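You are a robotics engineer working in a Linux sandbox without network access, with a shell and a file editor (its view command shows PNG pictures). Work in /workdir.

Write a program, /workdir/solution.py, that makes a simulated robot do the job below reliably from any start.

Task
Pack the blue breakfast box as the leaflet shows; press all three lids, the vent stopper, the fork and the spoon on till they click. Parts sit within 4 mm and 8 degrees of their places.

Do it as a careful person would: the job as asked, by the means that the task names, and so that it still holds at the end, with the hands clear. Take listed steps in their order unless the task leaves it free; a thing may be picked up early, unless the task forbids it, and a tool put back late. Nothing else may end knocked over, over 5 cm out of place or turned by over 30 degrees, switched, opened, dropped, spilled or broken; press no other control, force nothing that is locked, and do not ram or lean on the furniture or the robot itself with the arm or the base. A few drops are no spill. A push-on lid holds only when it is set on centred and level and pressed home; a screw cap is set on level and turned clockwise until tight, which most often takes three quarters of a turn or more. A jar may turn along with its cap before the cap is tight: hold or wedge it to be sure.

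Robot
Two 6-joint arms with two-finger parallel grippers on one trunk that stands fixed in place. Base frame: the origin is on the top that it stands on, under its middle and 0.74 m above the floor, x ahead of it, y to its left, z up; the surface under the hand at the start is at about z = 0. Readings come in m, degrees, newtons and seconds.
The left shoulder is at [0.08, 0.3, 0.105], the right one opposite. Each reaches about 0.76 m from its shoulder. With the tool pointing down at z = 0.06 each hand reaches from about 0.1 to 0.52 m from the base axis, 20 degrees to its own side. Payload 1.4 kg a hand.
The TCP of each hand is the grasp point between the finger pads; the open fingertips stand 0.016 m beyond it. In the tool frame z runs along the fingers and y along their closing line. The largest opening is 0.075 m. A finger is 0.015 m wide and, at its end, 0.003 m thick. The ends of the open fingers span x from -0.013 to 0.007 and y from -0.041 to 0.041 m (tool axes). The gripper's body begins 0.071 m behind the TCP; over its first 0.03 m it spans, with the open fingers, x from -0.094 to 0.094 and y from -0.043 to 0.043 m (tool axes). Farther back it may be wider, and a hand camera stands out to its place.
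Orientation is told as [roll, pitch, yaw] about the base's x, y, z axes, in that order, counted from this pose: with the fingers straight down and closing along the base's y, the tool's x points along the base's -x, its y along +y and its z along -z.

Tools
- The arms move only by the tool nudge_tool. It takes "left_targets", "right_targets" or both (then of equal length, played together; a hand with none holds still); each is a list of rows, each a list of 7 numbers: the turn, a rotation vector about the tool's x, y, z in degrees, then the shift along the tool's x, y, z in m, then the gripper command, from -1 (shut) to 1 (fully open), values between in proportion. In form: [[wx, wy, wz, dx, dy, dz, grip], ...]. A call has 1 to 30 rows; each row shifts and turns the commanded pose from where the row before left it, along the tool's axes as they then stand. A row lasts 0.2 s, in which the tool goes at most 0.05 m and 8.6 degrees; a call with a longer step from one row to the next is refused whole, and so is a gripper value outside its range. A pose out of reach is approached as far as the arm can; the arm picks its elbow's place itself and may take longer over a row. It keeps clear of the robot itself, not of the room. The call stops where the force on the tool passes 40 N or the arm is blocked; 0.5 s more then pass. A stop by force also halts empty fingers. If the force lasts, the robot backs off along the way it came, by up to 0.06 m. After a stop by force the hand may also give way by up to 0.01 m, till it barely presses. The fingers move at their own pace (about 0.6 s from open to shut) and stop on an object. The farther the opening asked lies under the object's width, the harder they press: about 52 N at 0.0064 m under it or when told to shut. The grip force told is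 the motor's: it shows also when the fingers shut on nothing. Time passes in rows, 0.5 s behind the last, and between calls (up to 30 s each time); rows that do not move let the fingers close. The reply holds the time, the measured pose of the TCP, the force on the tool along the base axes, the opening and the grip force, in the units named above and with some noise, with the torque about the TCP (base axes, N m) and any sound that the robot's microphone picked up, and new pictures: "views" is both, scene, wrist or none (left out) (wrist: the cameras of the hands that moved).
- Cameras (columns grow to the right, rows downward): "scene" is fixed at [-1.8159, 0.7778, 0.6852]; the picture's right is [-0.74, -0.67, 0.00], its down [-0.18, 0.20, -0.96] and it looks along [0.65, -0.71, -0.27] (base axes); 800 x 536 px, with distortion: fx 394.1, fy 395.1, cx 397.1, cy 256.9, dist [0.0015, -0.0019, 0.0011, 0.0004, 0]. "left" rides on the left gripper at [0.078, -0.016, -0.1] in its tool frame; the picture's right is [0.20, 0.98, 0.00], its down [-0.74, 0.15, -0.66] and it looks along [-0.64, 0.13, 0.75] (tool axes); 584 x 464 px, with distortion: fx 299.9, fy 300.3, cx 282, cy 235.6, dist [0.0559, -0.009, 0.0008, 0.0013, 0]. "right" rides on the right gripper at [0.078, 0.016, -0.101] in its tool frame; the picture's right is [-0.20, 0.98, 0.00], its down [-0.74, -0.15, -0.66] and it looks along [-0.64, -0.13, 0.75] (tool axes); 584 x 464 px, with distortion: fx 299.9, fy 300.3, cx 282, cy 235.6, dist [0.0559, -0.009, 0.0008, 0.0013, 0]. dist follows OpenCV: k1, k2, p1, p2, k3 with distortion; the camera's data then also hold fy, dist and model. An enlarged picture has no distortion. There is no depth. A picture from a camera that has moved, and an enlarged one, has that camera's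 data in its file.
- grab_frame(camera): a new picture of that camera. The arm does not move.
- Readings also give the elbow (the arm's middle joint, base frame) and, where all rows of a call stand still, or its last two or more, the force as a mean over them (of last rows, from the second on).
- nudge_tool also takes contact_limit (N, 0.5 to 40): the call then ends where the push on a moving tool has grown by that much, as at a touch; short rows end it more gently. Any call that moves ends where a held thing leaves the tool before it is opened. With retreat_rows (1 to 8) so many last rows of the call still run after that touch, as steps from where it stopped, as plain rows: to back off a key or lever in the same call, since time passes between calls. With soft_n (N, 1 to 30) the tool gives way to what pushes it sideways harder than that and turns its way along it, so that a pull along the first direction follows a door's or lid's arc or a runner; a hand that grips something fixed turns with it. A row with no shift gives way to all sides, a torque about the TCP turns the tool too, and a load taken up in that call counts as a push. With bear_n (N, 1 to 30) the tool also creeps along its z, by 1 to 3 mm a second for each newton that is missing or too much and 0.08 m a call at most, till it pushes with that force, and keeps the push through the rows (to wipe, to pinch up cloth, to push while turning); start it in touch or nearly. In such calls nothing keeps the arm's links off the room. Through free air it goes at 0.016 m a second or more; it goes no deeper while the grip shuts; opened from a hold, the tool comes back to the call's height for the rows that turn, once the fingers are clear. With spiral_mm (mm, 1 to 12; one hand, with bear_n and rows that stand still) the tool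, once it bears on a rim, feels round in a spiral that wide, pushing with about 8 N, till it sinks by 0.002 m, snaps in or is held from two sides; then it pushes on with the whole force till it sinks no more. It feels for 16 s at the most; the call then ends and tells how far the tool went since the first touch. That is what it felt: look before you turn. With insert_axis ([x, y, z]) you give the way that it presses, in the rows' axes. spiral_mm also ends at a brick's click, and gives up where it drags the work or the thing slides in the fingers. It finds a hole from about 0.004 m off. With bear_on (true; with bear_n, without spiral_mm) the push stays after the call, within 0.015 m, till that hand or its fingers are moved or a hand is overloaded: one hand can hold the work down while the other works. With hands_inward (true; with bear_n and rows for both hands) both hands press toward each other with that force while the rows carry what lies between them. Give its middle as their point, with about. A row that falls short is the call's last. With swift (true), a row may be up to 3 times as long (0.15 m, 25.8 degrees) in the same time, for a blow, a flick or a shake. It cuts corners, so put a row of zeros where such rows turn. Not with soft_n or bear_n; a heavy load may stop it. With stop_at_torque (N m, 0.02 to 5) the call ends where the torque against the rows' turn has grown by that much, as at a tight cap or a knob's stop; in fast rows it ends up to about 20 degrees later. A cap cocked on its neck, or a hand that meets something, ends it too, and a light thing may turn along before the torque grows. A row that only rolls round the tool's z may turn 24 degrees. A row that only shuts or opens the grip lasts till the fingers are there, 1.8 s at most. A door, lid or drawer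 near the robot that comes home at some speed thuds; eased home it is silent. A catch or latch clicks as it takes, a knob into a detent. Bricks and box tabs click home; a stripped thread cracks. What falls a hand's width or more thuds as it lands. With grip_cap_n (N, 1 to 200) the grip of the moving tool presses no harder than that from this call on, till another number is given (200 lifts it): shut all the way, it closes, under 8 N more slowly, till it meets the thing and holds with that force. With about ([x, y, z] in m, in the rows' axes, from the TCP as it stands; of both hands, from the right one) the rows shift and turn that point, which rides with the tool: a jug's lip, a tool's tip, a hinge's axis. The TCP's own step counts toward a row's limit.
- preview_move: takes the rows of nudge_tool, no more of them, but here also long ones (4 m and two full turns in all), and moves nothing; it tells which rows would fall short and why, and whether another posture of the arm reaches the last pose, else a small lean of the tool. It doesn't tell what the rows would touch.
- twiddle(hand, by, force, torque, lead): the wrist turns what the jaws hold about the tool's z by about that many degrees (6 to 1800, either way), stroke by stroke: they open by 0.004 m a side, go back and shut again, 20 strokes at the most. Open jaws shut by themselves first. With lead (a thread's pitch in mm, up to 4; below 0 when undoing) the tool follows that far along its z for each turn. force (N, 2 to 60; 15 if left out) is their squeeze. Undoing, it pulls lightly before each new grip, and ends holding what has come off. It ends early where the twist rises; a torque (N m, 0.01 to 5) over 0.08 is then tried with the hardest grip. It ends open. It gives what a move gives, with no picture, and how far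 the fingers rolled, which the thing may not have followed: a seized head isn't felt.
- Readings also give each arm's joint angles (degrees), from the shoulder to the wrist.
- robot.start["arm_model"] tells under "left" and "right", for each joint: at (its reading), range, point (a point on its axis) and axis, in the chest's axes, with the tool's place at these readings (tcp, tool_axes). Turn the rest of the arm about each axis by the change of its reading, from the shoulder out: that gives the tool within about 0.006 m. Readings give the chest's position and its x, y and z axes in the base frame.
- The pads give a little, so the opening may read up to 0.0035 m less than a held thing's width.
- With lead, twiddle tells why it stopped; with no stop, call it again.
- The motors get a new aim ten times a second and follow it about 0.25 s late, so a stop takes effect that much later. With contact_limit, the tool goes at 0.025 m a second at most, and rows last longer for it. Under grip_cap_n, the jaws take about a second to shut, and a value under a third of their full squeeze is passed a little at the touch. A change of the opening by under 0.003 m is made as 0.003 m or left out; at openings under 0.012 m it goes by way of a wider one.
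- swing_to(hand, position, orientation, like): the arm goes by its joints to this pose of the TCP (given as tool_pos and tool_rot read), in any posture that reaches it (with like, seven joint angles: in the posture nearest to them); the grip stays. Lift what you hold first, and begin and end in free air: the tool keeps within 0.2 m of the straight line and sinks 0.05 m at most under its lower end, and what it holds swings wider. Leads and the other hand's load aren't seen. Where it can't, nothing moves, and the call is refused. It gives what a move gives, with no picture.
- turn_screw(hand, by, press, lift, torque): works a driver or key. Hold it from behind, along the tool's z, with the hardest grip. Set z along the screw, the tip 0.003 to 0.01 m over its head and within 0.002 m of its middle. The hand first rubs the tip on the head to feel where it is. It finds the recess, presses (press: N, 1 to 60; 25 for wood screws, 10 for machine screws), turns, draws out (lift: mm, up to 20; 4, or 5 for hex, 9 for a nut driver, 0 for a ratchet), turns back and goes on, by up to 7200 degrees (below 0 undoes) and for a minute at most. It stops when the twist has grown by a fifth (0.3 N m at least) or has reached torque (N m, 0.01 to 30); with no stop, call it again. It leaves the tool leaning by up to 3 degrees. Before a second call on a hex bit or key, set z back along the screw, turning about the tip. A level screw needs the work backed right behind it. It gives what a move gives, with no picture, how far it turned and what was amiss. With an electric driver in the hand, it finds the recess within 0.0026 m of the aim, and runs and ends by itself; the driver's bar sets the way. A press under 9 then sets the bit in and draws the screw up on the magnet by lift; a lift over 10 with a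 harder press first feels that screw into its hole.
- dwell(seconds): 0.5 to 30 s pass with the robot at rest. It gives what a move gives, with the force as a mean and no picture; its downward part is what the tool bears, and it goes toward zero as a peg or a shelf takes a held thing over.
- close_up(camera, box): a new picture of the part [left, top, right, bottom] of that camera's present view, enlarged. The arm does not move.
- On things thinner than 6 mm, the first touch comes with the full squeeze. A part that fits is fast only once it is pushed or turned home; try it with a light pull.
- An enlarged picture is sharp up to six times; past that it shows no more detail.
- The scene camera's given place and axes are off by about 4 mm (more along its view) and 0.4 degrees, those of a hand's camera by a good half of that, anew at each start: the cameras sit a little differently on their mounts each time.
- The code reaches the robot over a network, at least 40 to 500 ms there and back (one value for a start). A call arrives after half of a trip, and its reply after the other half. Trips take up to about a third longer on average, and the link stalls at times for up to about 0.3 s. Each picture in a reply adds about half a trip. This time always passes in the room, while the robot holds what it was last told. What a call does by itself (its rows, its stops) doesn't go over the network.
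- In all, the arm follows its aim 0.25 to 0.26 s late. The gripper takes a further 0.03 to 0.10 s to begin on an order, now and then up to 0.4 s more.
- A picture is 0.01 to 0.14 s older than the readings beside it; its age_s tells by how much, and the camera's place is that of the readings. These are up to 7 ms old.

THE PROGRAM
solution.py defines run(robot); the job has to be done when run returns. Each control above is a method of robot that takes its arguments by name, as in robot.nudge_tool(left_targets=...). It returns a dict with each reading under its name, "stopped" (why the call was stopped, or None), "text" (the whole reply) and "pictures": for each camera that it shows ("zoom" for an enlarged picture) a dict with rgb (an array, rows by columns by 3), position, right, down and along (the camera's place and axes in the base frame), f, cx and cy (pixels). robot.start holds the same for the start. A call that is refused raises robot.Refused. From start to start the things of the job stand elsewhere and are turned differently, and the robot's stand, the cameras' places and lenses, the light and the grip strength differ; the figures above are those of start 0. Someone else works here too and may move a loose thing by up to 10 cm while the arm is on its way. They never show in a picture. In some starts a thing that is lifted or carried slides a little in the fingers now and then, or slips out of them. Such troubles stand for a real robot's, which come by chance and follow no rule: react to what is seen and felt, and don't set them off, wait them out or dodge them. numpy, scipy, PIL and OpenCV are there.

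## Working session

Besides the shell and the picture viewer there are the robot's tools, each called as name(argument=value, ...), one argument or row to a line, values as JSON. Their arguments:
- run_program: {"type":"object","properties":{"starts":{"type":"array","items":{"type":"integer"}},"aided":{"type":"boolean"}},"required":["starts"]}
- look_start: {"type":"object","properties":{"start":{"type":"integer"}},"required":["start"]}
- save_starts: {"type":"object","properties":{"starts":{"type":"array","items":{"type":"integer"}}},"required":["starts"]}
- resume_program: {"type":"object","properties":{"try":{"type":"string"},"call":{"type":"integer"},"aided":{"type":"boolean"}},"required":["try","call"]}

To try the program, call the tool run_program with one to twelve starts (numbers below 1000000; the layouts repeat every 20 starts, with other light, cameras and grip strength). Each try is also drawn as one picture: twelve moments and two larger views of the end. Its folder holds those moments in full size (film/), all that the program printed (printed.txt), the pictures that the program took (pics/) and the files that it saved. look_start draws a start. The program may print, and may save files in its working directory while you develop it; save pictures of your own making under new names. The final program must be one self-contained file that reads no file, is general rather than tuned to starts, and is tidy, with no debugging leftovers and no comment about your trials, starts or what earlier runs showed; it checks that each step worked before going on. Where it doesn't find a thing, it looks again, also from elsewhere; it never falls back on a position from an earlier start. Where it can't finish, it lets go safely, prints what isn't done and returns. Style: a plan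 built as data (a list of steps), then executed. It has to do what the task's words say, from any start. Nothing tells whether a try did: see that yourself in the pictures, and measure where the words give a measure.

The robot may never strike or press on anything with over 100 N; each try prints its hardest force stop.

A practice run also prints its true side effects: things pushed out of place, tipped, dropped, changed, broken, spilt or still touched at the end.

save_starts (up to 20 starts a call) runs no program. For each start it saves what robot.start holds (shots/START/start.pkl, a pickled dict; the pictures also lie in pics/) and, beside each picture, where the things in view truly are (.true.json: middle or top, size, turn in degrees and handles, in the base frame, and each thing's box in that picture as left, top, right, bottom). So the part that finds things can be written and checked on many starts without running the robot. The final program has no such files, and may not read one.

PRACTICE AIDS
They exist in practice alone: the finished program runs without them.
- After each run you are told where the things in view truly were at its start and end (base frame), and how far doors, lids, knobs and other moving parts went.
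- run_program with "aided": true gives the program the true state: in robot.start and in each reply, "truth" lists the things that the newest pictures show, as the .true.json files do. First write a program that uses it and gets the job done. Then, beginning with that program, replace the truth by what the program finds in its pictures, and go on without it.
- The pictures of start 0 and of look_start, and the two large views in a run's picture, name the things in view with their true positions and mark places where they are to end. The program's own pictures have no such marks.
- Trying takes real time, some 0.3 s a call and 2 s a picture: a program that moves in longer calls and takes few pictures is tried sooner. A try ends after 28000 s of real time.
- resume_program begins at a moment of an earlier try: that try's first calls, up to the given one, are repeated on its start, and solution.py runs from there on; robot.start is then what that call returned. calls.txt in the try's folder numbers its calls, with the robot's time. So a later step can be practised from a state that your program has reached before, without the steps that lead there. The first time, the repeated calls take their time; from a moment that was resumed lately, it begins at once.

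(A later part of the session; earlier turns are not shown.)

```bash
cd /workdir; cat src/f_calib.py src/g_world.py
```

```text
# --------------------------------------------------------------- calibration

def grain(view):
    """Features of the wood: their places on the table, their rays and their descriptors."""
    size, step = 720, 1 * MM
    corner = view.eye[:2] + 0.12 * view.camera[:2, 2] - size * step / 2
    to_rays = inverse(view.camera)[:3] @ [[step, 0, corner[0]], [0, step, corner[1]], [0, 0, 0], [0, 0, 1]]
    to_pixels = np.array([[view.f, 0, view.centre[0]], [0, view.f, view.centre[1]], [0, 0, 1]]) @ to_rays
    wood = cv2.erode(is_wood(cv2.GaussianBlur(view.rgb, (0, 0), 2)).astype(np.float32), np.ones((5, 5)))
    grey, wood = (cv2.warpPerspective(image, to_pixels, (size, size), flags=cv2.INTER_CUBIC | cv2.WARP_INVERSE_MAP)
                  for image in (np.log(view.rgb.sum(2, dtype=np.float32) + 10), wood))
    rows, columns = np.ogrid[:size, :size]
    wood = ((wood > 0.9) & (to_rays[2, 0] * columns + to_rays[2, 1] * rows + to_rays[2, 2] > 0.05)).astype(np.float32)
    grey -= cv2.GaussianBlur(grey * wood, (0, 0), 8) / (cv2.GaussianBlur(wood, (0, 0), 8) + 1e-4)
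    keys, descriptors = cv2.SIFT_create(1200, contrastThreshold=0.01, edgeThreshold=14).detectAndCompute(
        np.clip(128 + 700 * grey * wood, 0, 255).astype(np.uint8), cv2.erode(wood, np.ones((7, 7))).astype(np.uint8))
    spots = np.array([k.pt for k in keys]).reshape(-1, 2)
    rays = np.c_[spots, np.ones(len(spots))] @ to_rays.T
    return spots * step + corner, rays / rays[:, 2:], descriptors


def common_grain(views):
    """Spots of the table seen twice: the numbers of the two views and the two rays."""
    features, matcher, pairs = [grain(view) for view in views], cv2.BFMatcher(), []
    for (i, first), (j, second) in combinations(enumerate(features), 2):
        near = cdist(first[0], second[0]) < 0.08
        if near.sum() < 100:
            continue
        best = matcher.knnMatch(first[2], second[2], k=2, mask=near.astype(np.uint8))
        both = np.array([(m[0].queryIdx, m[0].trainIdx) for m in best
                         if len(m) == 2 and m[0].distance < 0.8 * m[1].distance])
        if len(both) >= 16:
            agree = cv2.findHomography(first[0][both[:, 0]], second[0][both[:, 1]], cv2.RANSAC, 1.2 * MM)[1]
            both = both[agree.ravel() > 0]
        if len(both) >= 16:
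            pairs += [(i, j, first[1][a], second[1][b]) for a, b in both[::1 + len(both) // 40]]
    return [np.array(column) for column in zip(*pairs)]


def mount_by_fingers(views):
    """The mount's error as the open fingertips show it, and the root of its weight."""
    view = copy(views[0])
    view.rgb, view.masks = np.mean([v.rgb for v in views], axis=0).astype(np.uint8), {}
    tips = Guess(FINGERTIPS, 'dark', view.tool, Model.DOUBT[12:18], view.camera)
    fit([view], [tips], reach=7 * MM, hand=False)
    mount = inverse(tips.pose) @ view.camera
    weight = np.linalg.inv(tips.covariance) - np.diag(tips.doubt ** -2 * 0.999)
    return twist(inverse(view.model.told_mount) @ mount), np.linalg.cholesky(weight).T * (tips.match > 0.3)


def calibrate(sets):
    """Fits each arm's model to its set of views, so that all agree on the table's grain."""
    views, models = sum(sets, []), [own[0].model for own in sets]
    for model, own in zip(models, sets):
        colours = np.vstack([v.rgb[::4, ::4].reshape(-1, 3) for v in own])
        model.wood = np.median(colours[is_wood(colours)], axis=0)
    fingers = [mount_by_fingers(own) for own in sets]
    first, second, first_rays, second_rays = common_grain(views) or [np.zeros(0, int)] * 2 + [np.zeros((0, 3))] * 2
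    count = len(models) * len(Model.USUAL)

    def cameras(x):
        for model, errors in zip(models, x[:count].reshape(len(models), -1)):
            model.set(Model.USUAL + Model.DOUBT * errors)
        T = np.concatenate([m.tool(np.array([v.q for v in own])) @ m.mount for m, own in zip(models, sets)])
        own = x[count:].reshape(-1, 6) * doubt(0.08, 0.1, 0.4, 0.4)
        T[:, :3, :3] = Rotation.from_rotvec(own[:, :3]).as_matrix() @ T[:, :3, :3]
        T[:, :3, 3] += own[:, 3:]
        return T

    def misses(x):
        T = cameras(x)
        ways = np.einsum('nij,nj->ni', T[first, :3, :3], first_rays)
        spots = T[first, :3, 3] - ways * T[first, 2, 3:] / ways[:, 2:]
        seen = np.einsum('nji,nj->ni', T[second, :3, :3], spots - T[second, :3, 3])
        miss = (seen / seen[:, 2:] - second_rays)[:, :2].ravel() / 0.0015
        mounts = [root @ (m.errors[12:18] - mount) for m, (mount, root) in zip(models, fingers)]
        return np.concatenate([miss / (1 + miss ** 2 / 4) ** 0.33, x, *mounts])

    x = least_squares(misses, np.zeros(count + 6 * len(views)), max_nfev=30, ftol=1e-4).x
    for view, camera in zip(views, cameras(x)):
        view.place(camera)
    return np.bincount(np.r_[first, second], minlength=len(views))


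# ------------------------------------------------------------- finding things

CELL = 3 * MM
CORNER, CELLS = np.array([-0.09, -0.75]), (270, 500)
FLOORS = np.array([0, 10, 18]) * MM


@dataclass(eq=False)
class Thing:
    name: str
    kind: Kind
    colour: str
    pose: np.ndarray = None
    parent: 'Thing' = None
    seat: np.ndarray = None
    lost: bool = False

    @property
    def root(self):
        return self.parent.root if self.parent else self

    @property
    def base(self):
        """The large thing that this is, or that it sits in."""
        return self if self.kind.shape.radius > 0.1 else self.parent.base

    @property
    def middle(self):
        return apply(self.pose, self.kind.shape.middle)[0]


def plan_map(views, colour, z):
    """How well the views agree that the colour is at height z, for each cell of the table."""
    total, weights = np.zeros((2, *CELLS[::-1]), np.float32)
    rows, columns = np.ogrid[:CELLS[1], :CELLS[0]]
    for view in views:
        to_rays = inverse(view.camera)[:3] @ [[CELL, 0, CORNER[0]], [0, CELL, CORNER[1]], [0, 0, z], [0, 0, 1]]
        to_pixels = np.array([[view.f, 0, view.centre[0]], [0, view.f, view.centre[1]], [0, 0, 1]]) @ to_rays
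        free = np.ones(view.size[::-1], np.float32)
        for shape, T in view.hand():
            for solid in shape.solids:
                cv2.fillConvexPoly(free, cv2.convexHull(view.pixels(apply(T, solid)).astype(np.int32)), 0)
        like, free = (cv2.warpPerspective(image, to_pixels, CELLS, flags=cv2.INTER_LINEAR | cv2.WARP_INVERSE_MAP)
                      for image in (cv2.blur(view.mask(colour), (3, 3)), cv2.erode(free, np.ones((7, 7)))))
        depth = to_rays[2, 0] * columns + to_rays[2, 1] * rows + to_rays[2, 2]
        away = np.hypot(columns * CELL + CORNER[0] - view.eye[0], rows * CELL + CORNER[1] - view.eye[1])
        weight = free * (depth > 0.02) / (1 + (away / 0.3) ** 4)
        total += like * weight
        weights += weight
    return total / (weights + 0.05)


def footprint(shape, T, corner=CORNER, cells=CELLS):
    """The cells that a shape covers."""
    image = np.zeros(cells[::-1], np.float32)
    for solid in [shape.corners] if shape is BOX else shape.solids:
        outline = np.round((apply(T, solid)[:, :2] - corner) / CELL * 16).astype(np.int32)
        cv2.fillConvexPoly(image, cv2.convexHull(outline), 1, shift=4)
    return image


def seeds(votes, shape, rest, period, count):
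    """The poses at which the shape's footprint fits the votes best."""
    size = int(shape.radius / CELL) + 7
    yaws = np.linspace(-period / 2, period / 2, int(period * shape.radius / (8 * MM)) + 1, endpoint=False)
    best, best_yaw = np.zeros((2, *votes.shape), np.float32)
    for yaw in yaws:
        inside = footprint(shape, spin(2, yaw) @ rest, -size * CELL, (2 * size + 1,) * 2)
        around = cv2.dilate(inside, np.ones((9, 9))) - cv2.dilate(inside, np.ones((3, 3)))
        score = cv2.filter2D(votes, -1, inside / inside.sum() - 0.7 * around / around.sum(), borderType=cv2.BORDER_CONSTANT)
        best_yaw[score > best] = yaw
        best = np.maximum(best, score)
    found, top = [], best.max()
    while len(found) < count and best.max() > max(0.15, top / 2):
        row, column = np.unravel_index(best.argmax(), best.shape)
        found.append(shift(*CORNER + CELL * np.array([column, row])) @ spin(2, best_yaw[row, column]) @ rest)
        cv2.circle(best, (int(column), int(row)), max(size // 2, 8), 0, -1)
    return found


def nearest(views, point, count=5):
    """The views that show the point from closest by."""
    shown = [v for v in views if v.shows(point[None], [(PALM, v.tool)])[0] and norm(v.eye - point) < 0.55]
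    return sorted(shown, key=lambda v: norm(v.eye - point) / v.f)[:count]


def contrast(views, marks, T, screens):
    """How much the pairs of marks differ in lightness."""
    total = 0
    for view, pairs in product(views, marks):
        points = apply(T, pairs)
        shown = view.shows(points.reshape(-1, 3), view.hand() + screens, -0.5 * MM).reshape(-1, 2).all(1)
        light = np.log(view.sample(view.rgb, points).sum(2, dtype=float) + 30)
        total += abs(shown @ (light[:, 0] - light[:, 1])) * view.f / norm(view.eye - points[0, 0])
    return total


def merit(guess):
    """A match counts for less where little of the shape was seen."""
    return guess.match * guess.seen / (guess.seen + 0.7 * guess.shape.radius)


class World:
    """The things on the table and where they are thought to be."""

    def __init__(self, things):
        self.things = {name: Thing(name, KINDS[kind], colour) for name, kind, colour in things}
        self.fixtures = []
        self.table = np.ones(CELLS[::-1], np.float32)

    def __getitem__(self, name):
        return self.things[name]

    def shapes(self, *without):
        return self.fixtures + [(t.kind.shape, t.pose) for t in self.things.values() if t.pose is not None and t not in without]

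    def family(self, thing):
        """The thing and all that is packed together with it."""
        return [other for other in self.things.values() if other.root is thing.root]

    def move(self, thing, T):
        """Gives a thing a new pose and carries its family along."""
        for other in self.family(thing):
            if other is not thing:
                other.pose = T @ inverse(thing.pose) @ other.pose
        thing.pose = T

    def over_box(self, thing):
        return (np.abs(apply(inverse(self['box'].pose), thing.middle)[0]) < [0.11, 0.08, 0.15]).all()

    def tint(self, thing):
        """The colour to look for; the box's light takes the yellow out of toast."""
        return 'warm' if thing.colour == 'toast' and self.over_box(thing) else thing.colour

    def screens(self, *without):
        return [(shape, T) for shape, T in self.shapes(*without) if shape not in (BOARD, FOOT, HOLDER, RAIL)]

    def survey(self, views):
        """Maps the table and looks for all things that have not been found."""
        self.bare = cv2.morphologyEx((plan_map(views, 'wood', 0) > 0.7).astype(np.uint8), cv2.MORPH_OPEN, np.ones((9, 9)))
        self.table = cv2.fillConvexPoly(np.zeros_like(self.table), cv2.convexHull(cv2.findNonZero(self.bare)), 1)
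        for large, small in ((1, 0.25), (0.25, 0.1), (0.1, 0.06), (0.06, 0)):
            self.search([t for t in self.things.values() if t.pose is None and large > t.kind.shape.radius > small], views)
        self.fixtures += [(shape, t.pose @ T) for t in self.things.values() if t.pose is not None for shape, T in t.kind.stands]

    def search(self, things, views):
        """Looks all over the views for the things; gives those that were found."""
        tried = {(t.kind, t.colour): t for t in things}
        lost = [other for thing in things for other in self.family(thing)]
        tried = {key: self.candidates(thing, views, lost) for key, thing in tried.items()}
        found = {}
        for guess, thing in sorted(((g, t) for t in things for g in tried[t.kind, t.colour]), key=lambda c: -merit(c[0])):
            middle = apply(guess.pose, guess.shape.middle)
            taken = any(t.colour == thing.colour and g.shape.distance(apply(inverse(g.pose), middle))[0] < 10 * MM
                        for t, g in found.items())
            if thing not in found and not taken and merit(guess) > 0.25:
                found[thing] = guess
                self.move(thing, self.way_round(thing, guess.pose, views))
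        for thing in found:
            guess = self.measure(thing, views, thing.pose, 3 * MM, self.family(thing))
            self.move(thing, (guess if thing.parent else self.settle(thing, views, guess)).pose)
        return list(found)

    def way_round(self, thing, T, views):
        """T or T half a turn round, whichever the thing's marks speak for."""
        ways = [T, T @ spin(2, HALF)] if thing.kind.marks else [T]
        if len(self.family(thing)) > 1:
            return max(ways, key=lambda T: T[:3, 0] @ thing.pose[:3, 0])
        near = nearest(views, apply(T, thing.kind.shape.middle)[0], 8)
        return max(ways, key=lambda T: contrast(near, thing.kind.marks, T, []))

    def candidates(self, thing, views, lost):
        kind = thing.kind
        floor = thing.pose[2, 3] if thing.parent else kind.floor * MM
        votes = plan_map(views, 'ridge' if kind.reach < 5 else thing.colour, floor + kind.level * MM) * self.table
        for other in self.things.values():
            if other not in lost and other.pose is not None and other.kind.shape is not BOARD:
                if other.colour == thing.colour or other.kind.shape is LEAFLET:
                    votes *= 1 - cv2.dilate(footprint(other.kind.shape, other.pose), np.ones((5, 5)))
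        rests = [(np.eye(4), HALF if kind.marks else kind.period)] + [(T, WHOLE) for T in kind.lies]
        return [self.measure(thing, views, shift(z=floor) @ T, kind.reach * MM, lost)
                for rest, period in rests for T in seeds(votes, kind.shape, rest, period, 3)]

    def measure(self, thing, views, T, reach, without):
        """Fits a thing to the views, beginning at the pose T."""
        kind = thing.kind
        guess = Guess(kind.shape, thing.colour, T, doubt(kind.lean, 10, 20, 1 + min(kind.lean * 2, 5)))
        near = views if kind.shape.radius > 0.2 else nearest(views, apply(T, kind.shape.middle)[0])
        fit(near, [guess], self.screens(*without), reach)
        return guess

    def settle(self, thing, views, guess):
        """The guess laid flat on the nearest floor, if that fits the views about as well."""
        shape = thing.kind.shape
        rest = min((np.eye(4), *thing.kind.lies), key=lambda rest: lean_of(guess.pose @ inverse(rest)))
        T = spin(2, yaw_of(guess.pose @ inverse(rest))) @ rest
        offset = apply(guess.pose, shape.middle)[0] - apply(T, shape.middle)[0]
        offset[2] = FLOORS[np.abs(FLOORS - offset[2]).argmin()]
        flat = Guess(shape, thing.colour, shift(*offset) @ T, doubt(0.05, 5, 5, 0.3))
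        fit(nearest(views, thing.middle), [flat], self.screens(thing), 3 * MM)
        return flat if flat.match > guess.match - 0.04 and shape.radius < 0.2 else guess

    def spots(self, thing):
        """Poses in which a thing could be set down on a free, flat piece of the table or a board."""
        shape, size = thing.kind.shape, int(thing.kind.shape.radius / CELL) + 8
        boards = sum(footprint(*item) for item in self.shapes() if item[0] is BOARD) > 0
        free = sum(footprint(*item) for item in self.shapes(thing) if item[0] is not BOARD) == 0
        found = []
        for T in spin(2, np.arange(0, thing.kind.period or 0.1, 30 * DEG)):
            room = cv2.dilate(footprint(shape, T, -size * CELL, (2 * size + 1,) * 2), np.ones((9, 9))).astype(np.uint8)
            for floor, cells in zip(FLOORS, (~boards & (self.bare > 0), boards)):
                fits = cv2.erode((cells & free).astype(np.uint8), room)[::8, ::8]
                found += [shift(*CORNER + 8 * CELL * cell, floor) @ T for cell in np.argwhere(fits.T)]
        return np.array(found).reshape(-1, 4, 4)
```

```bash
cd /workdir; cat src/h_arm.py src/i_holds.py
```

```text
# -------------------------------------------------------------------- moving

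OPEN = 0.075
FINGER_SKIN = FINGERS[0].skin(3 * MM)
BODY_SKIN = np.vstack([PALM.skin(15 * MM), BRACKET.skin(15 * MM)])
LINK_SKIN = LINK.skin(30 * MM)
CARRY = np.radians([-18, 100, 84])
MIRROR = {'left': np.ones(6), 'right': np.array([-1, 1, 1, 1, -1, -1])}


def gaps(points, shapes, limit, table=True):
    """For each set of points, its least distance from the table and the shapes, up to a limit."""
    least = np.minimum(points[..., 2] + (not table), limit)
    low, high = points.min((0, 1)) - limit, points.max((0, 1)) + limit
    for shape, T in shapes:
        corners = apply(T, shape.corners)
        if (corners.min(0) < high).all() and (corners.max(0) > low).all():
            local = apply(inverse(T), points)
            near = ((local > shape.low - limit) & (local < shape.high + limit)).all(-1)
            least[near] = np.minimum(least[near], shape.distance(local[near]))
    return least.min(1)


class Arm:
    """One arm. Poses are true poses of the tool, as the calibrated model gives them."""

    def __init__(self, robot, hand):
        self.robot, self.hand = robot, hand
        self.model = Model(robot.start, hand)
        self.reply = robot.start
        self.aim, self.opening = read_pose(robot.start, hand), OPEN
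        self.held, self.in_hand, self.gripped, self.snapped = None, None, 0.0, False
        picture = robot.start['pictures'][hand]
        self.size, self.f = np.array(picture['rgb'].shape[1::-1]), picture['f']

    def reading(self, name):
        return self.reply[f'{self.hand}_{name}']

    @property
    def q(self):
        return self.model.chain.solve(read_pose(self.reply, self.hand))

    @property
    def tool(self):
        return self.model.tool(self.q)

    @cached_property
    def stances(self):
        """Many postures with the hand over the table, and the camera's pose in each."""
        low, high = np.radians([(-100, -60, 45, 120, -70, -110), (70, 50, 150, 200, 70, 110)])
        q = np.random.default_rng(0).uniform(low, high, (300000, 6)) * MIRROR[self.hand]
        q[:, 3] -= q[:, 1] + q[:, 2]
        wrists = self.model.chain.frames(q)[3][:, :3, 3] - self.model.chain.base
        q = q[(self.margin(q) > 4 * DEG) & (wrists[:, 0] * np.cos(q[:, 0]) + wrists[:, 1] * np.sin(q[:, 0]) > 0.08)]
        tools = self.model.tool(q)
        high = tools[:, 2, 3] > 0.09
        return q[high], tools[high] @ self.model.mount

    def links(self, q):
        """The poses of the pieces that make up the arm from the shoulder to the wrist."""
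        shoulder, elbow, end = (self.model.foot @ T for T in self.model.chain.frames(q)[:3])
        return [shoulder @ shift(z=0.15), elbow, elbow @ shift(z=0.14), end @ shift(z=-0.02)]

    def shapes(self, q=None):
        """The shapes of the arm and its load, now or in the posture q."""
        q = self.q if q is None else q
        tool = self.model.tool(q)
        load = [(self.held.kind.shape, tool @ self.in_hand)] if self.held else []
        return hand_shapes(tool, self.reading('width')) + [(BRACKET, tool)] + [(LINK, T) for T in self.links(q)] + load

    def skin(self, q, opening, load=()):
        """Points on the arm, and on its load, for each posture."""
        finger = FINGER_SKIN + [0, opening / 2, 0]
        hand = np.vstack([finger, finger * [1, -1, 1], BODY_SKIN, *load])
        return np.concatenate([apply(self.model.tool(q), hand)] + [apply(T, LINK_SKIN) for T in self.links(q)], axis=1)

    def margin(self, q):
        """How far the joints are from their limits, and the elbow from straight."""
        low, high = self.model.chain.limits.T
        straight = q[..., 2] - self.model.chain.crank - 20 * DEG
        return np.nan_to_num(np.minimum(np.minimum(q - low, high - q).min(-1), straight), nan=-1)

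    def grips(self, kind, width):
        """Whether the fingers press on something about as wide as this."""
        narrower = width - self.reading('width')
        return self.reading('gripper_force') > 0.8 and -4 * MM < narrower < min((kind.give + 4) * MM, 0.7 * width)

    def send(self, path, touching=False, **options):
        """Leads the tool through read poses; gives why it was stopped, if it was.

        In free air the steps count from where the tool is, which makes up for its sag;
        in touch they count from where it was last aimed.
        """
        rows, last = [], self.aim if touching else read_pose(self.reply, self.hand)
        for T in path:
            whole = twist(inverse(last) @ T)
            count = int(max(norm(whole[:3]) / (8 * DEG), norm(whole[3:]) / 0.045)) + 1
            for i in range(count):
                step = twist(inverse(untwist(whole * i / count)) @ untwist(whole * (i + 1) / count))
                rows.append([*np.degrees(step[:3]).tolist(), *step[3:].tolist(), 2 * min(self.opening / OPEN, 1) - 1])
            last = T
        for i in range(0, len(rows), 30):
            self.reply = self.robot.nudge_tool(**{self.hand + '_targets': rows[i:i + 30]}, **options)
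            self.snapped |= any(word in str(self.reply.get('heard')) for word in ('snap', 'click'))
            self.aim = read_pose(self.reply, self.hand) if self.reply['stopped'] else last
            if self.held:
                self.held.pose = self.tool @ self.in_hand
                if 'left the tool' in str(self.reply['stopped']) or not self.grips(self.held.kind, self.gripped):
                    self.held.lost, self.held = True, None
                    raise Setback('the hand is empty')
            if self.reply['stopped']:
                return self.reply['stopped']

    def follow(self, joints, **options):
        if (self.margin(joints) < -15 * DEG).any():
            raise Setback('a pose is out of reach')
        return self.send(self.model.chain.forward(joints), **options)

    def grip(self, opening, **options):
        self.opening = opening
        return self.send([self.aim], touching=True, **options)

    def height_over(self, T):
        return self.tool[2, 3] - T[2, 3]

    def plumb(self, T, step=5 * MM, **options):
        """Moves the tool onto the vertical through T, and then along it to T."""
        height = self.height_over(T)
        heights = np.linspace(height, 0, int(abs(height) / step) + 2)[1:]
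        return self.follow(self.model.joints(np.array([shift(z=z) @ T for z in heights])), **options)

    def above(self, T, height):
        """The pose T lifted by this height, or as far as the joints let it."""
        poses = np.array([shift(z=z) @ T for z in np.arange(height, -5 * MM, -5 * MM).clip(0)])
        return poses[np.argmax(np.r_[self.margin(self.model.joints(poses[:-1])) > 0, True])]

    def rise(self, height):
        self.plumb(self.above(self.tool, max(height, 1 * MM)), 12 * MM)

    def lower(self, T, *pauses):
        """Lowers the tool gently onto T, setting it in line at each pause; gives how far above T it ends.

        Friction can stop the arm too, so a stop counts only if a short push gets no further.
        """
        for pause in [p for p in pauses if p < self.height_over(T) - 1 * MM] + [0]:
            goal = shift(z=pause) @ T
            while self.plumb(goal, contact_limit=15) and self.height_over(goal) > 2 * MM:
                before = self.height_over(goal)
                self.plumb(shift(z=max(before - 6 * MM, 0)) @ goal)
                if before - self.height_over(goal) < 2.5 * MM or self.height_over(goal) < 2 * MM:
                    break
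            if self.height_over(goal) > 3 * MM:
                self.ease()
                break
        return self.height_over(T)

    def press(self):
        """Pushes the load straight down, harder and harder, until it snaps in."""
        q, chain, aim = self.q, self.model.chain, self.aim
        wind_up = chain.wind_up(q, self.in_hand[:3, 3])
        for force in range(10, 71, 5):
            if self.snapped or self.send([chain.forward(q + force * wind_up)] * 2, touching=True):
                break
            note('press', force, twist(inverse(chain.forward(q)) @ chain.forward(self.q)))
            if self.reading('ft_force')[2] > 36:
                break
        self.ease()

    def ease(self):
        """Takes the push off."""
        self.send([read_pose(self.reply, self.hand)] * 2, touching=True)

    def roomiest(self, T, width, shapes):
        """The opening at which the fingers, with the tool at T, are farthest from both a part and the shapes."""
        plays = np.arange(1.5, 7, 0.5) * MM
        fingers = np.array([FINGER_SKIN + [0, width / 2 + play, 0] for play in plays])
        room = gaps(apply(T, np.concatenate([fingers, fingers * [1, -1, 1]], axis=1)), shapes, 8 * MM, table=False)
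        return max(width + 2 * plays[np.minimum(room, plays).argmax()], 12.5 * MM)

    def lifted(self, q, share):
        """The posture q with the hand drawn up and in."""
        return np.r_[q[0], q[1:4] + share * (CARRY - q[1:4]), q[4:]]

    def route(self, goal, shapes):
        """A way through joint space that keeps clear of the shapes, lifted as far as that takes."""
        load = [apply(self.in_hand, self.held.kind.shape.skin(10 * MM))] if self.held else []
        start, pace, routes = self.q, 0.05 if self.held else 0.09, []
        for lift in (0, 0.1, 0.2, 0.35, 0.6, 1):
            corners = [start, self.lifted(start, lift), self.lifted(goal, lift), goal]
            path = np.vstack([np.linspace(a, b, int(np.abs(b - a).max() / pace) + 2)[1:]
                              for a, b in zip(corners, corners[1:]) if (a != b).any()])
            room = gaps(self.skin(np.vstack([start, path]), max(self.opening, self.reading('width')), load), shapes, 30 * MM)
            steps = np.arange(len(room))
            wanted = np.minimum(np.minimum(room[0] + 4 * MM * steps, room[-1] + 4 * MM * steps[::-1]), 28 * MM)
            routes.append(((room - wanted).min() + 3 * MM, path))
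            if routes[-1][0] > 0:
                return path
        return max(routes, key=lambda route: route[0])[1]

    def look(self, points=None):
        """A picture, enlarged to the points if there are any."""
        low, high = np.zeros(2), self.size
        if points is not None:
            local = apply(inverse(self.tool @ self.model.mount), points)
            pixels = local[:, :2] / local[:, 2:].clip(1e-3) * self.f + self.size / 2
            half = self.size * np.clip((np.ptp(pixels, axis=0) / self.size).max() / 2 + 0.06, 0.15, 0.5)
            middle = np.clip((pixels.min(0) + pixels.max(0)) / 2, half, self.size - half)
            low, high = middle - half, middle + half
        picture = self.robot.close_up(camera=self.hand, box=np.r_[low, high].astype(int).tolist())['pictures']['zoom']
        return View(self.model, self.q, self.reading('width'), picture)


# ---------------------------------------------------------- choosing a hold

PITCHES = np.radians([0, -10, 10, -20, 20, -30, 30, -45, 45])
ROUND = np.arange(24) * 15 * DEG
HOVER, PLAY = 60 * MM, 3 * MM
RELAY = 3.0


@dataclass
class Carry:
    """How an arm takes a part somewhere: the tool's pose on the part, and the part's new pose."""
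    cost: float
    arm: Arm = None
    hold: np.ndarray = None
    width: float = 0.0
    seat: np.ndarray = None
    relay: bool = False


def holds(kind):
    """The poses of the tool on a part, with the width and the cost of each."""
    found = []
    for rank, (tip, line, width) in enumerate(kind.grips):
        for yaw, pitch, roll in product(ROUND if line is None else line * DEG + np.array([0, HALF]), PITCHES, np.radians(kind.rolls)):
            low_corner = shift(np.clip(pitch / (20 * DEG), -1, 1) * 4 * MM, 0, -16 * MM)
            found.append((shift(*np.array(tip) * MM) @ spin(2, yaw) @ DOWN @ spin(0, roll) @ spin(1, pitch) @ low_corner,
                          width * MM, 0.1 * (rank > 0) + abs(roll) / (4 * DEG)))
    return [np.array(column) for column in zip(*found)]


def alike(kind, T):
    """The poses that are as good as T."""
    return T @ spin(2, np.arange(0, WHOLE - 0.01, kind.period) if kind.period else ROUND)


def reach_cost(arm, tools, rise):
    """The cost of coming down on each tool pose from rise above; inf where the joints can't."""
    margin = np.minimum(arm.margin(arm.model.joints(tools)), arm.margin(arm.model.joints(shift(z=rise) @ tools)))
    cramped = arm.margin(arm.model.joints(shift(z=HOVER) @ tools)) < 3 * DEG
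    slant = np.arccos(np.clip(-tools[..., 2, 2], -1, 1))
    palm = (inverse(arm.model.foot) @ tools)[..., :3, :] @ [-0.023, 0, -0.068, 1]
    shoulder = np.hypot(norm(np.abs(palm[..., :2]) - np.abs(arm.model.chain.base[:2])), (palm[..., 2] - 0.075).clip(0))
    cost = ((slant / (25 * DEG)) ** 2 + 0.6 * ramp(tools[..., 2, 0], 0, -0.5) + 2 * ramp(margin, 12 * DEG, 0) ** 2
            + cramped + 4 * ramp(shoulder, 0.18, 0.135) ** 2 + 2 * ramp(norm(palm[..., :2]), 0.16, 0.13))
    return np.where((margin > 3 * DEG) & (slant < 60 * DEG) & (shoulder > 0.125), cost, np.inf)


def strain(arm, tools, opening, rise, shapes):
    """The cost of reaching each tool pose, and of the little room that the hand has there."""
    flat = tools.reshape(-1, 4, 4)
    _, first, back = np.unique(flat.reshape(-1, 16).round(4) + 0.0, axis=0, return_index=True, return_inverse=True)
    cost = reach_cost(arm, flat[first], rise)
    able = np.flatnonzero(np.isfinite(cost))
    for some in np.array_split(able, len(able) // 40 + 1) if len(able) else ():
        room = gaps(arm.skin(arm.model.joints(flat[first[some]]), opening), shapes, 8 * MM)
        cost[some] += np.where(room > 0, 3 * ramp(room, 4 * MM, 0) ** 2 + 0.4 * ramp(room, 8 * MM, 4 * MM), np.inf)
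    return cost[back].reshape(tools.shape[:-2])


def choose_carry(world, arms, thing, goals, rise, tried):
    """The best way to take a part to one of the goals, or else to a spot from which it can be taken there.

    Holds like those that were tried in vain cost more.
    """
    grips, widths, ranks = holds(thing.kind)
    width = widths[0]
    picks = [strain(arm, thing.pose @ grips, width + (2 * MM if thing.parent else 2 * PLAY), HOVER if thing.parent else HOVER / 2, world.shapes()) + ranks for arm in arms]
    puts = [strain(arm, goals[:, None] @ grips, width + 2 * MM - thing.kind.give * MM / 2, rise, world.shapes(thing)) for arm in arms]
    puts = [put + ranks for put in puts]
    jaws = np.array([(x, y, z) for x in (-5 * MM, 5 * MM) for y in np.linspace(-0.5, 0.5, 25) * width for z in (0, 15 * MM)])
    caught = gaps(apply(thing.pose @ grips, jaws), world.screens(thing, thing.parent), 1 * MM, table=False) < 0
    picks = [np.where(caught, np.inf, pick) for pick in picks]
    for carry in tried:
        picks[arms.index(carry.arm)] += 2.5 * ramp(norm(rotvec(inverse(carry.hold) @ grips)), 90 * DEG, 0)
    carries = []
    for arm, pick, put in zip(arms, picks, puts):
        way, grip = np.unravel_index((pick + put).argmin(), put.shape)
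        carries.append(Carry(pick[grip] + put[way, grip], arm, grips[grip], width, goals[way]))
    direct = min(carries, key=lambda carry: carry.cost)
    if direct.cost < min(map(np.min, picks)) + min(map(np.min, puts)) + RELAY or thing.parent or thing.kind.shape in (LONG_DIVIDER, SHORT_DIVIDER):
        return direct
    spots = world.spots(thing)
    spots = spots[np.argsort(norm(spots[:, :2, 3] - goals[0, :2, 3]))[:600]]
    spots = spots[::1 + len(spots) // 150]
    rough = [reach_cost(arm, spots[:, None] @ grips, HOVER) for arm in arms]
    if not thing.kind.period:
        rough = [np.tile(cost.reshape(len(spots), len(ROUND), -1).min(1), len(ROUND)) for cost in rough]
    rough = (np.min([(cost + pick).min(1) for cost, pick in zip(rough, picks)], axis=0)
             + np.min([(cost + put.min(0)).min(1) for cost, put in zip(rough, puts)], axis=0))
    for spot in spots[np.argsort(rough)[:6]]:
        ways = alike(thing.kind, spot)
        there = [strain(arm, ways[:, None] @ grips, width + 2 * PLAY, HOVER, world.shapes(thing)) for arm in arms]
        onward = min((cost + put.min(0)).min() for cost, put in zip(there, puts))
        for arm, pick, put in zip(arms, picks, there):
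            way, grip = np.unravel_index((pick + put).argmin(), put.shape)
            carries.append(Carry(pick[grip] + put[way, grip] + onward + RELAY / 2, arm, grips[grip], width, ways[way], True))
    return min(carries, key=lambda carry: carry.cost)
```

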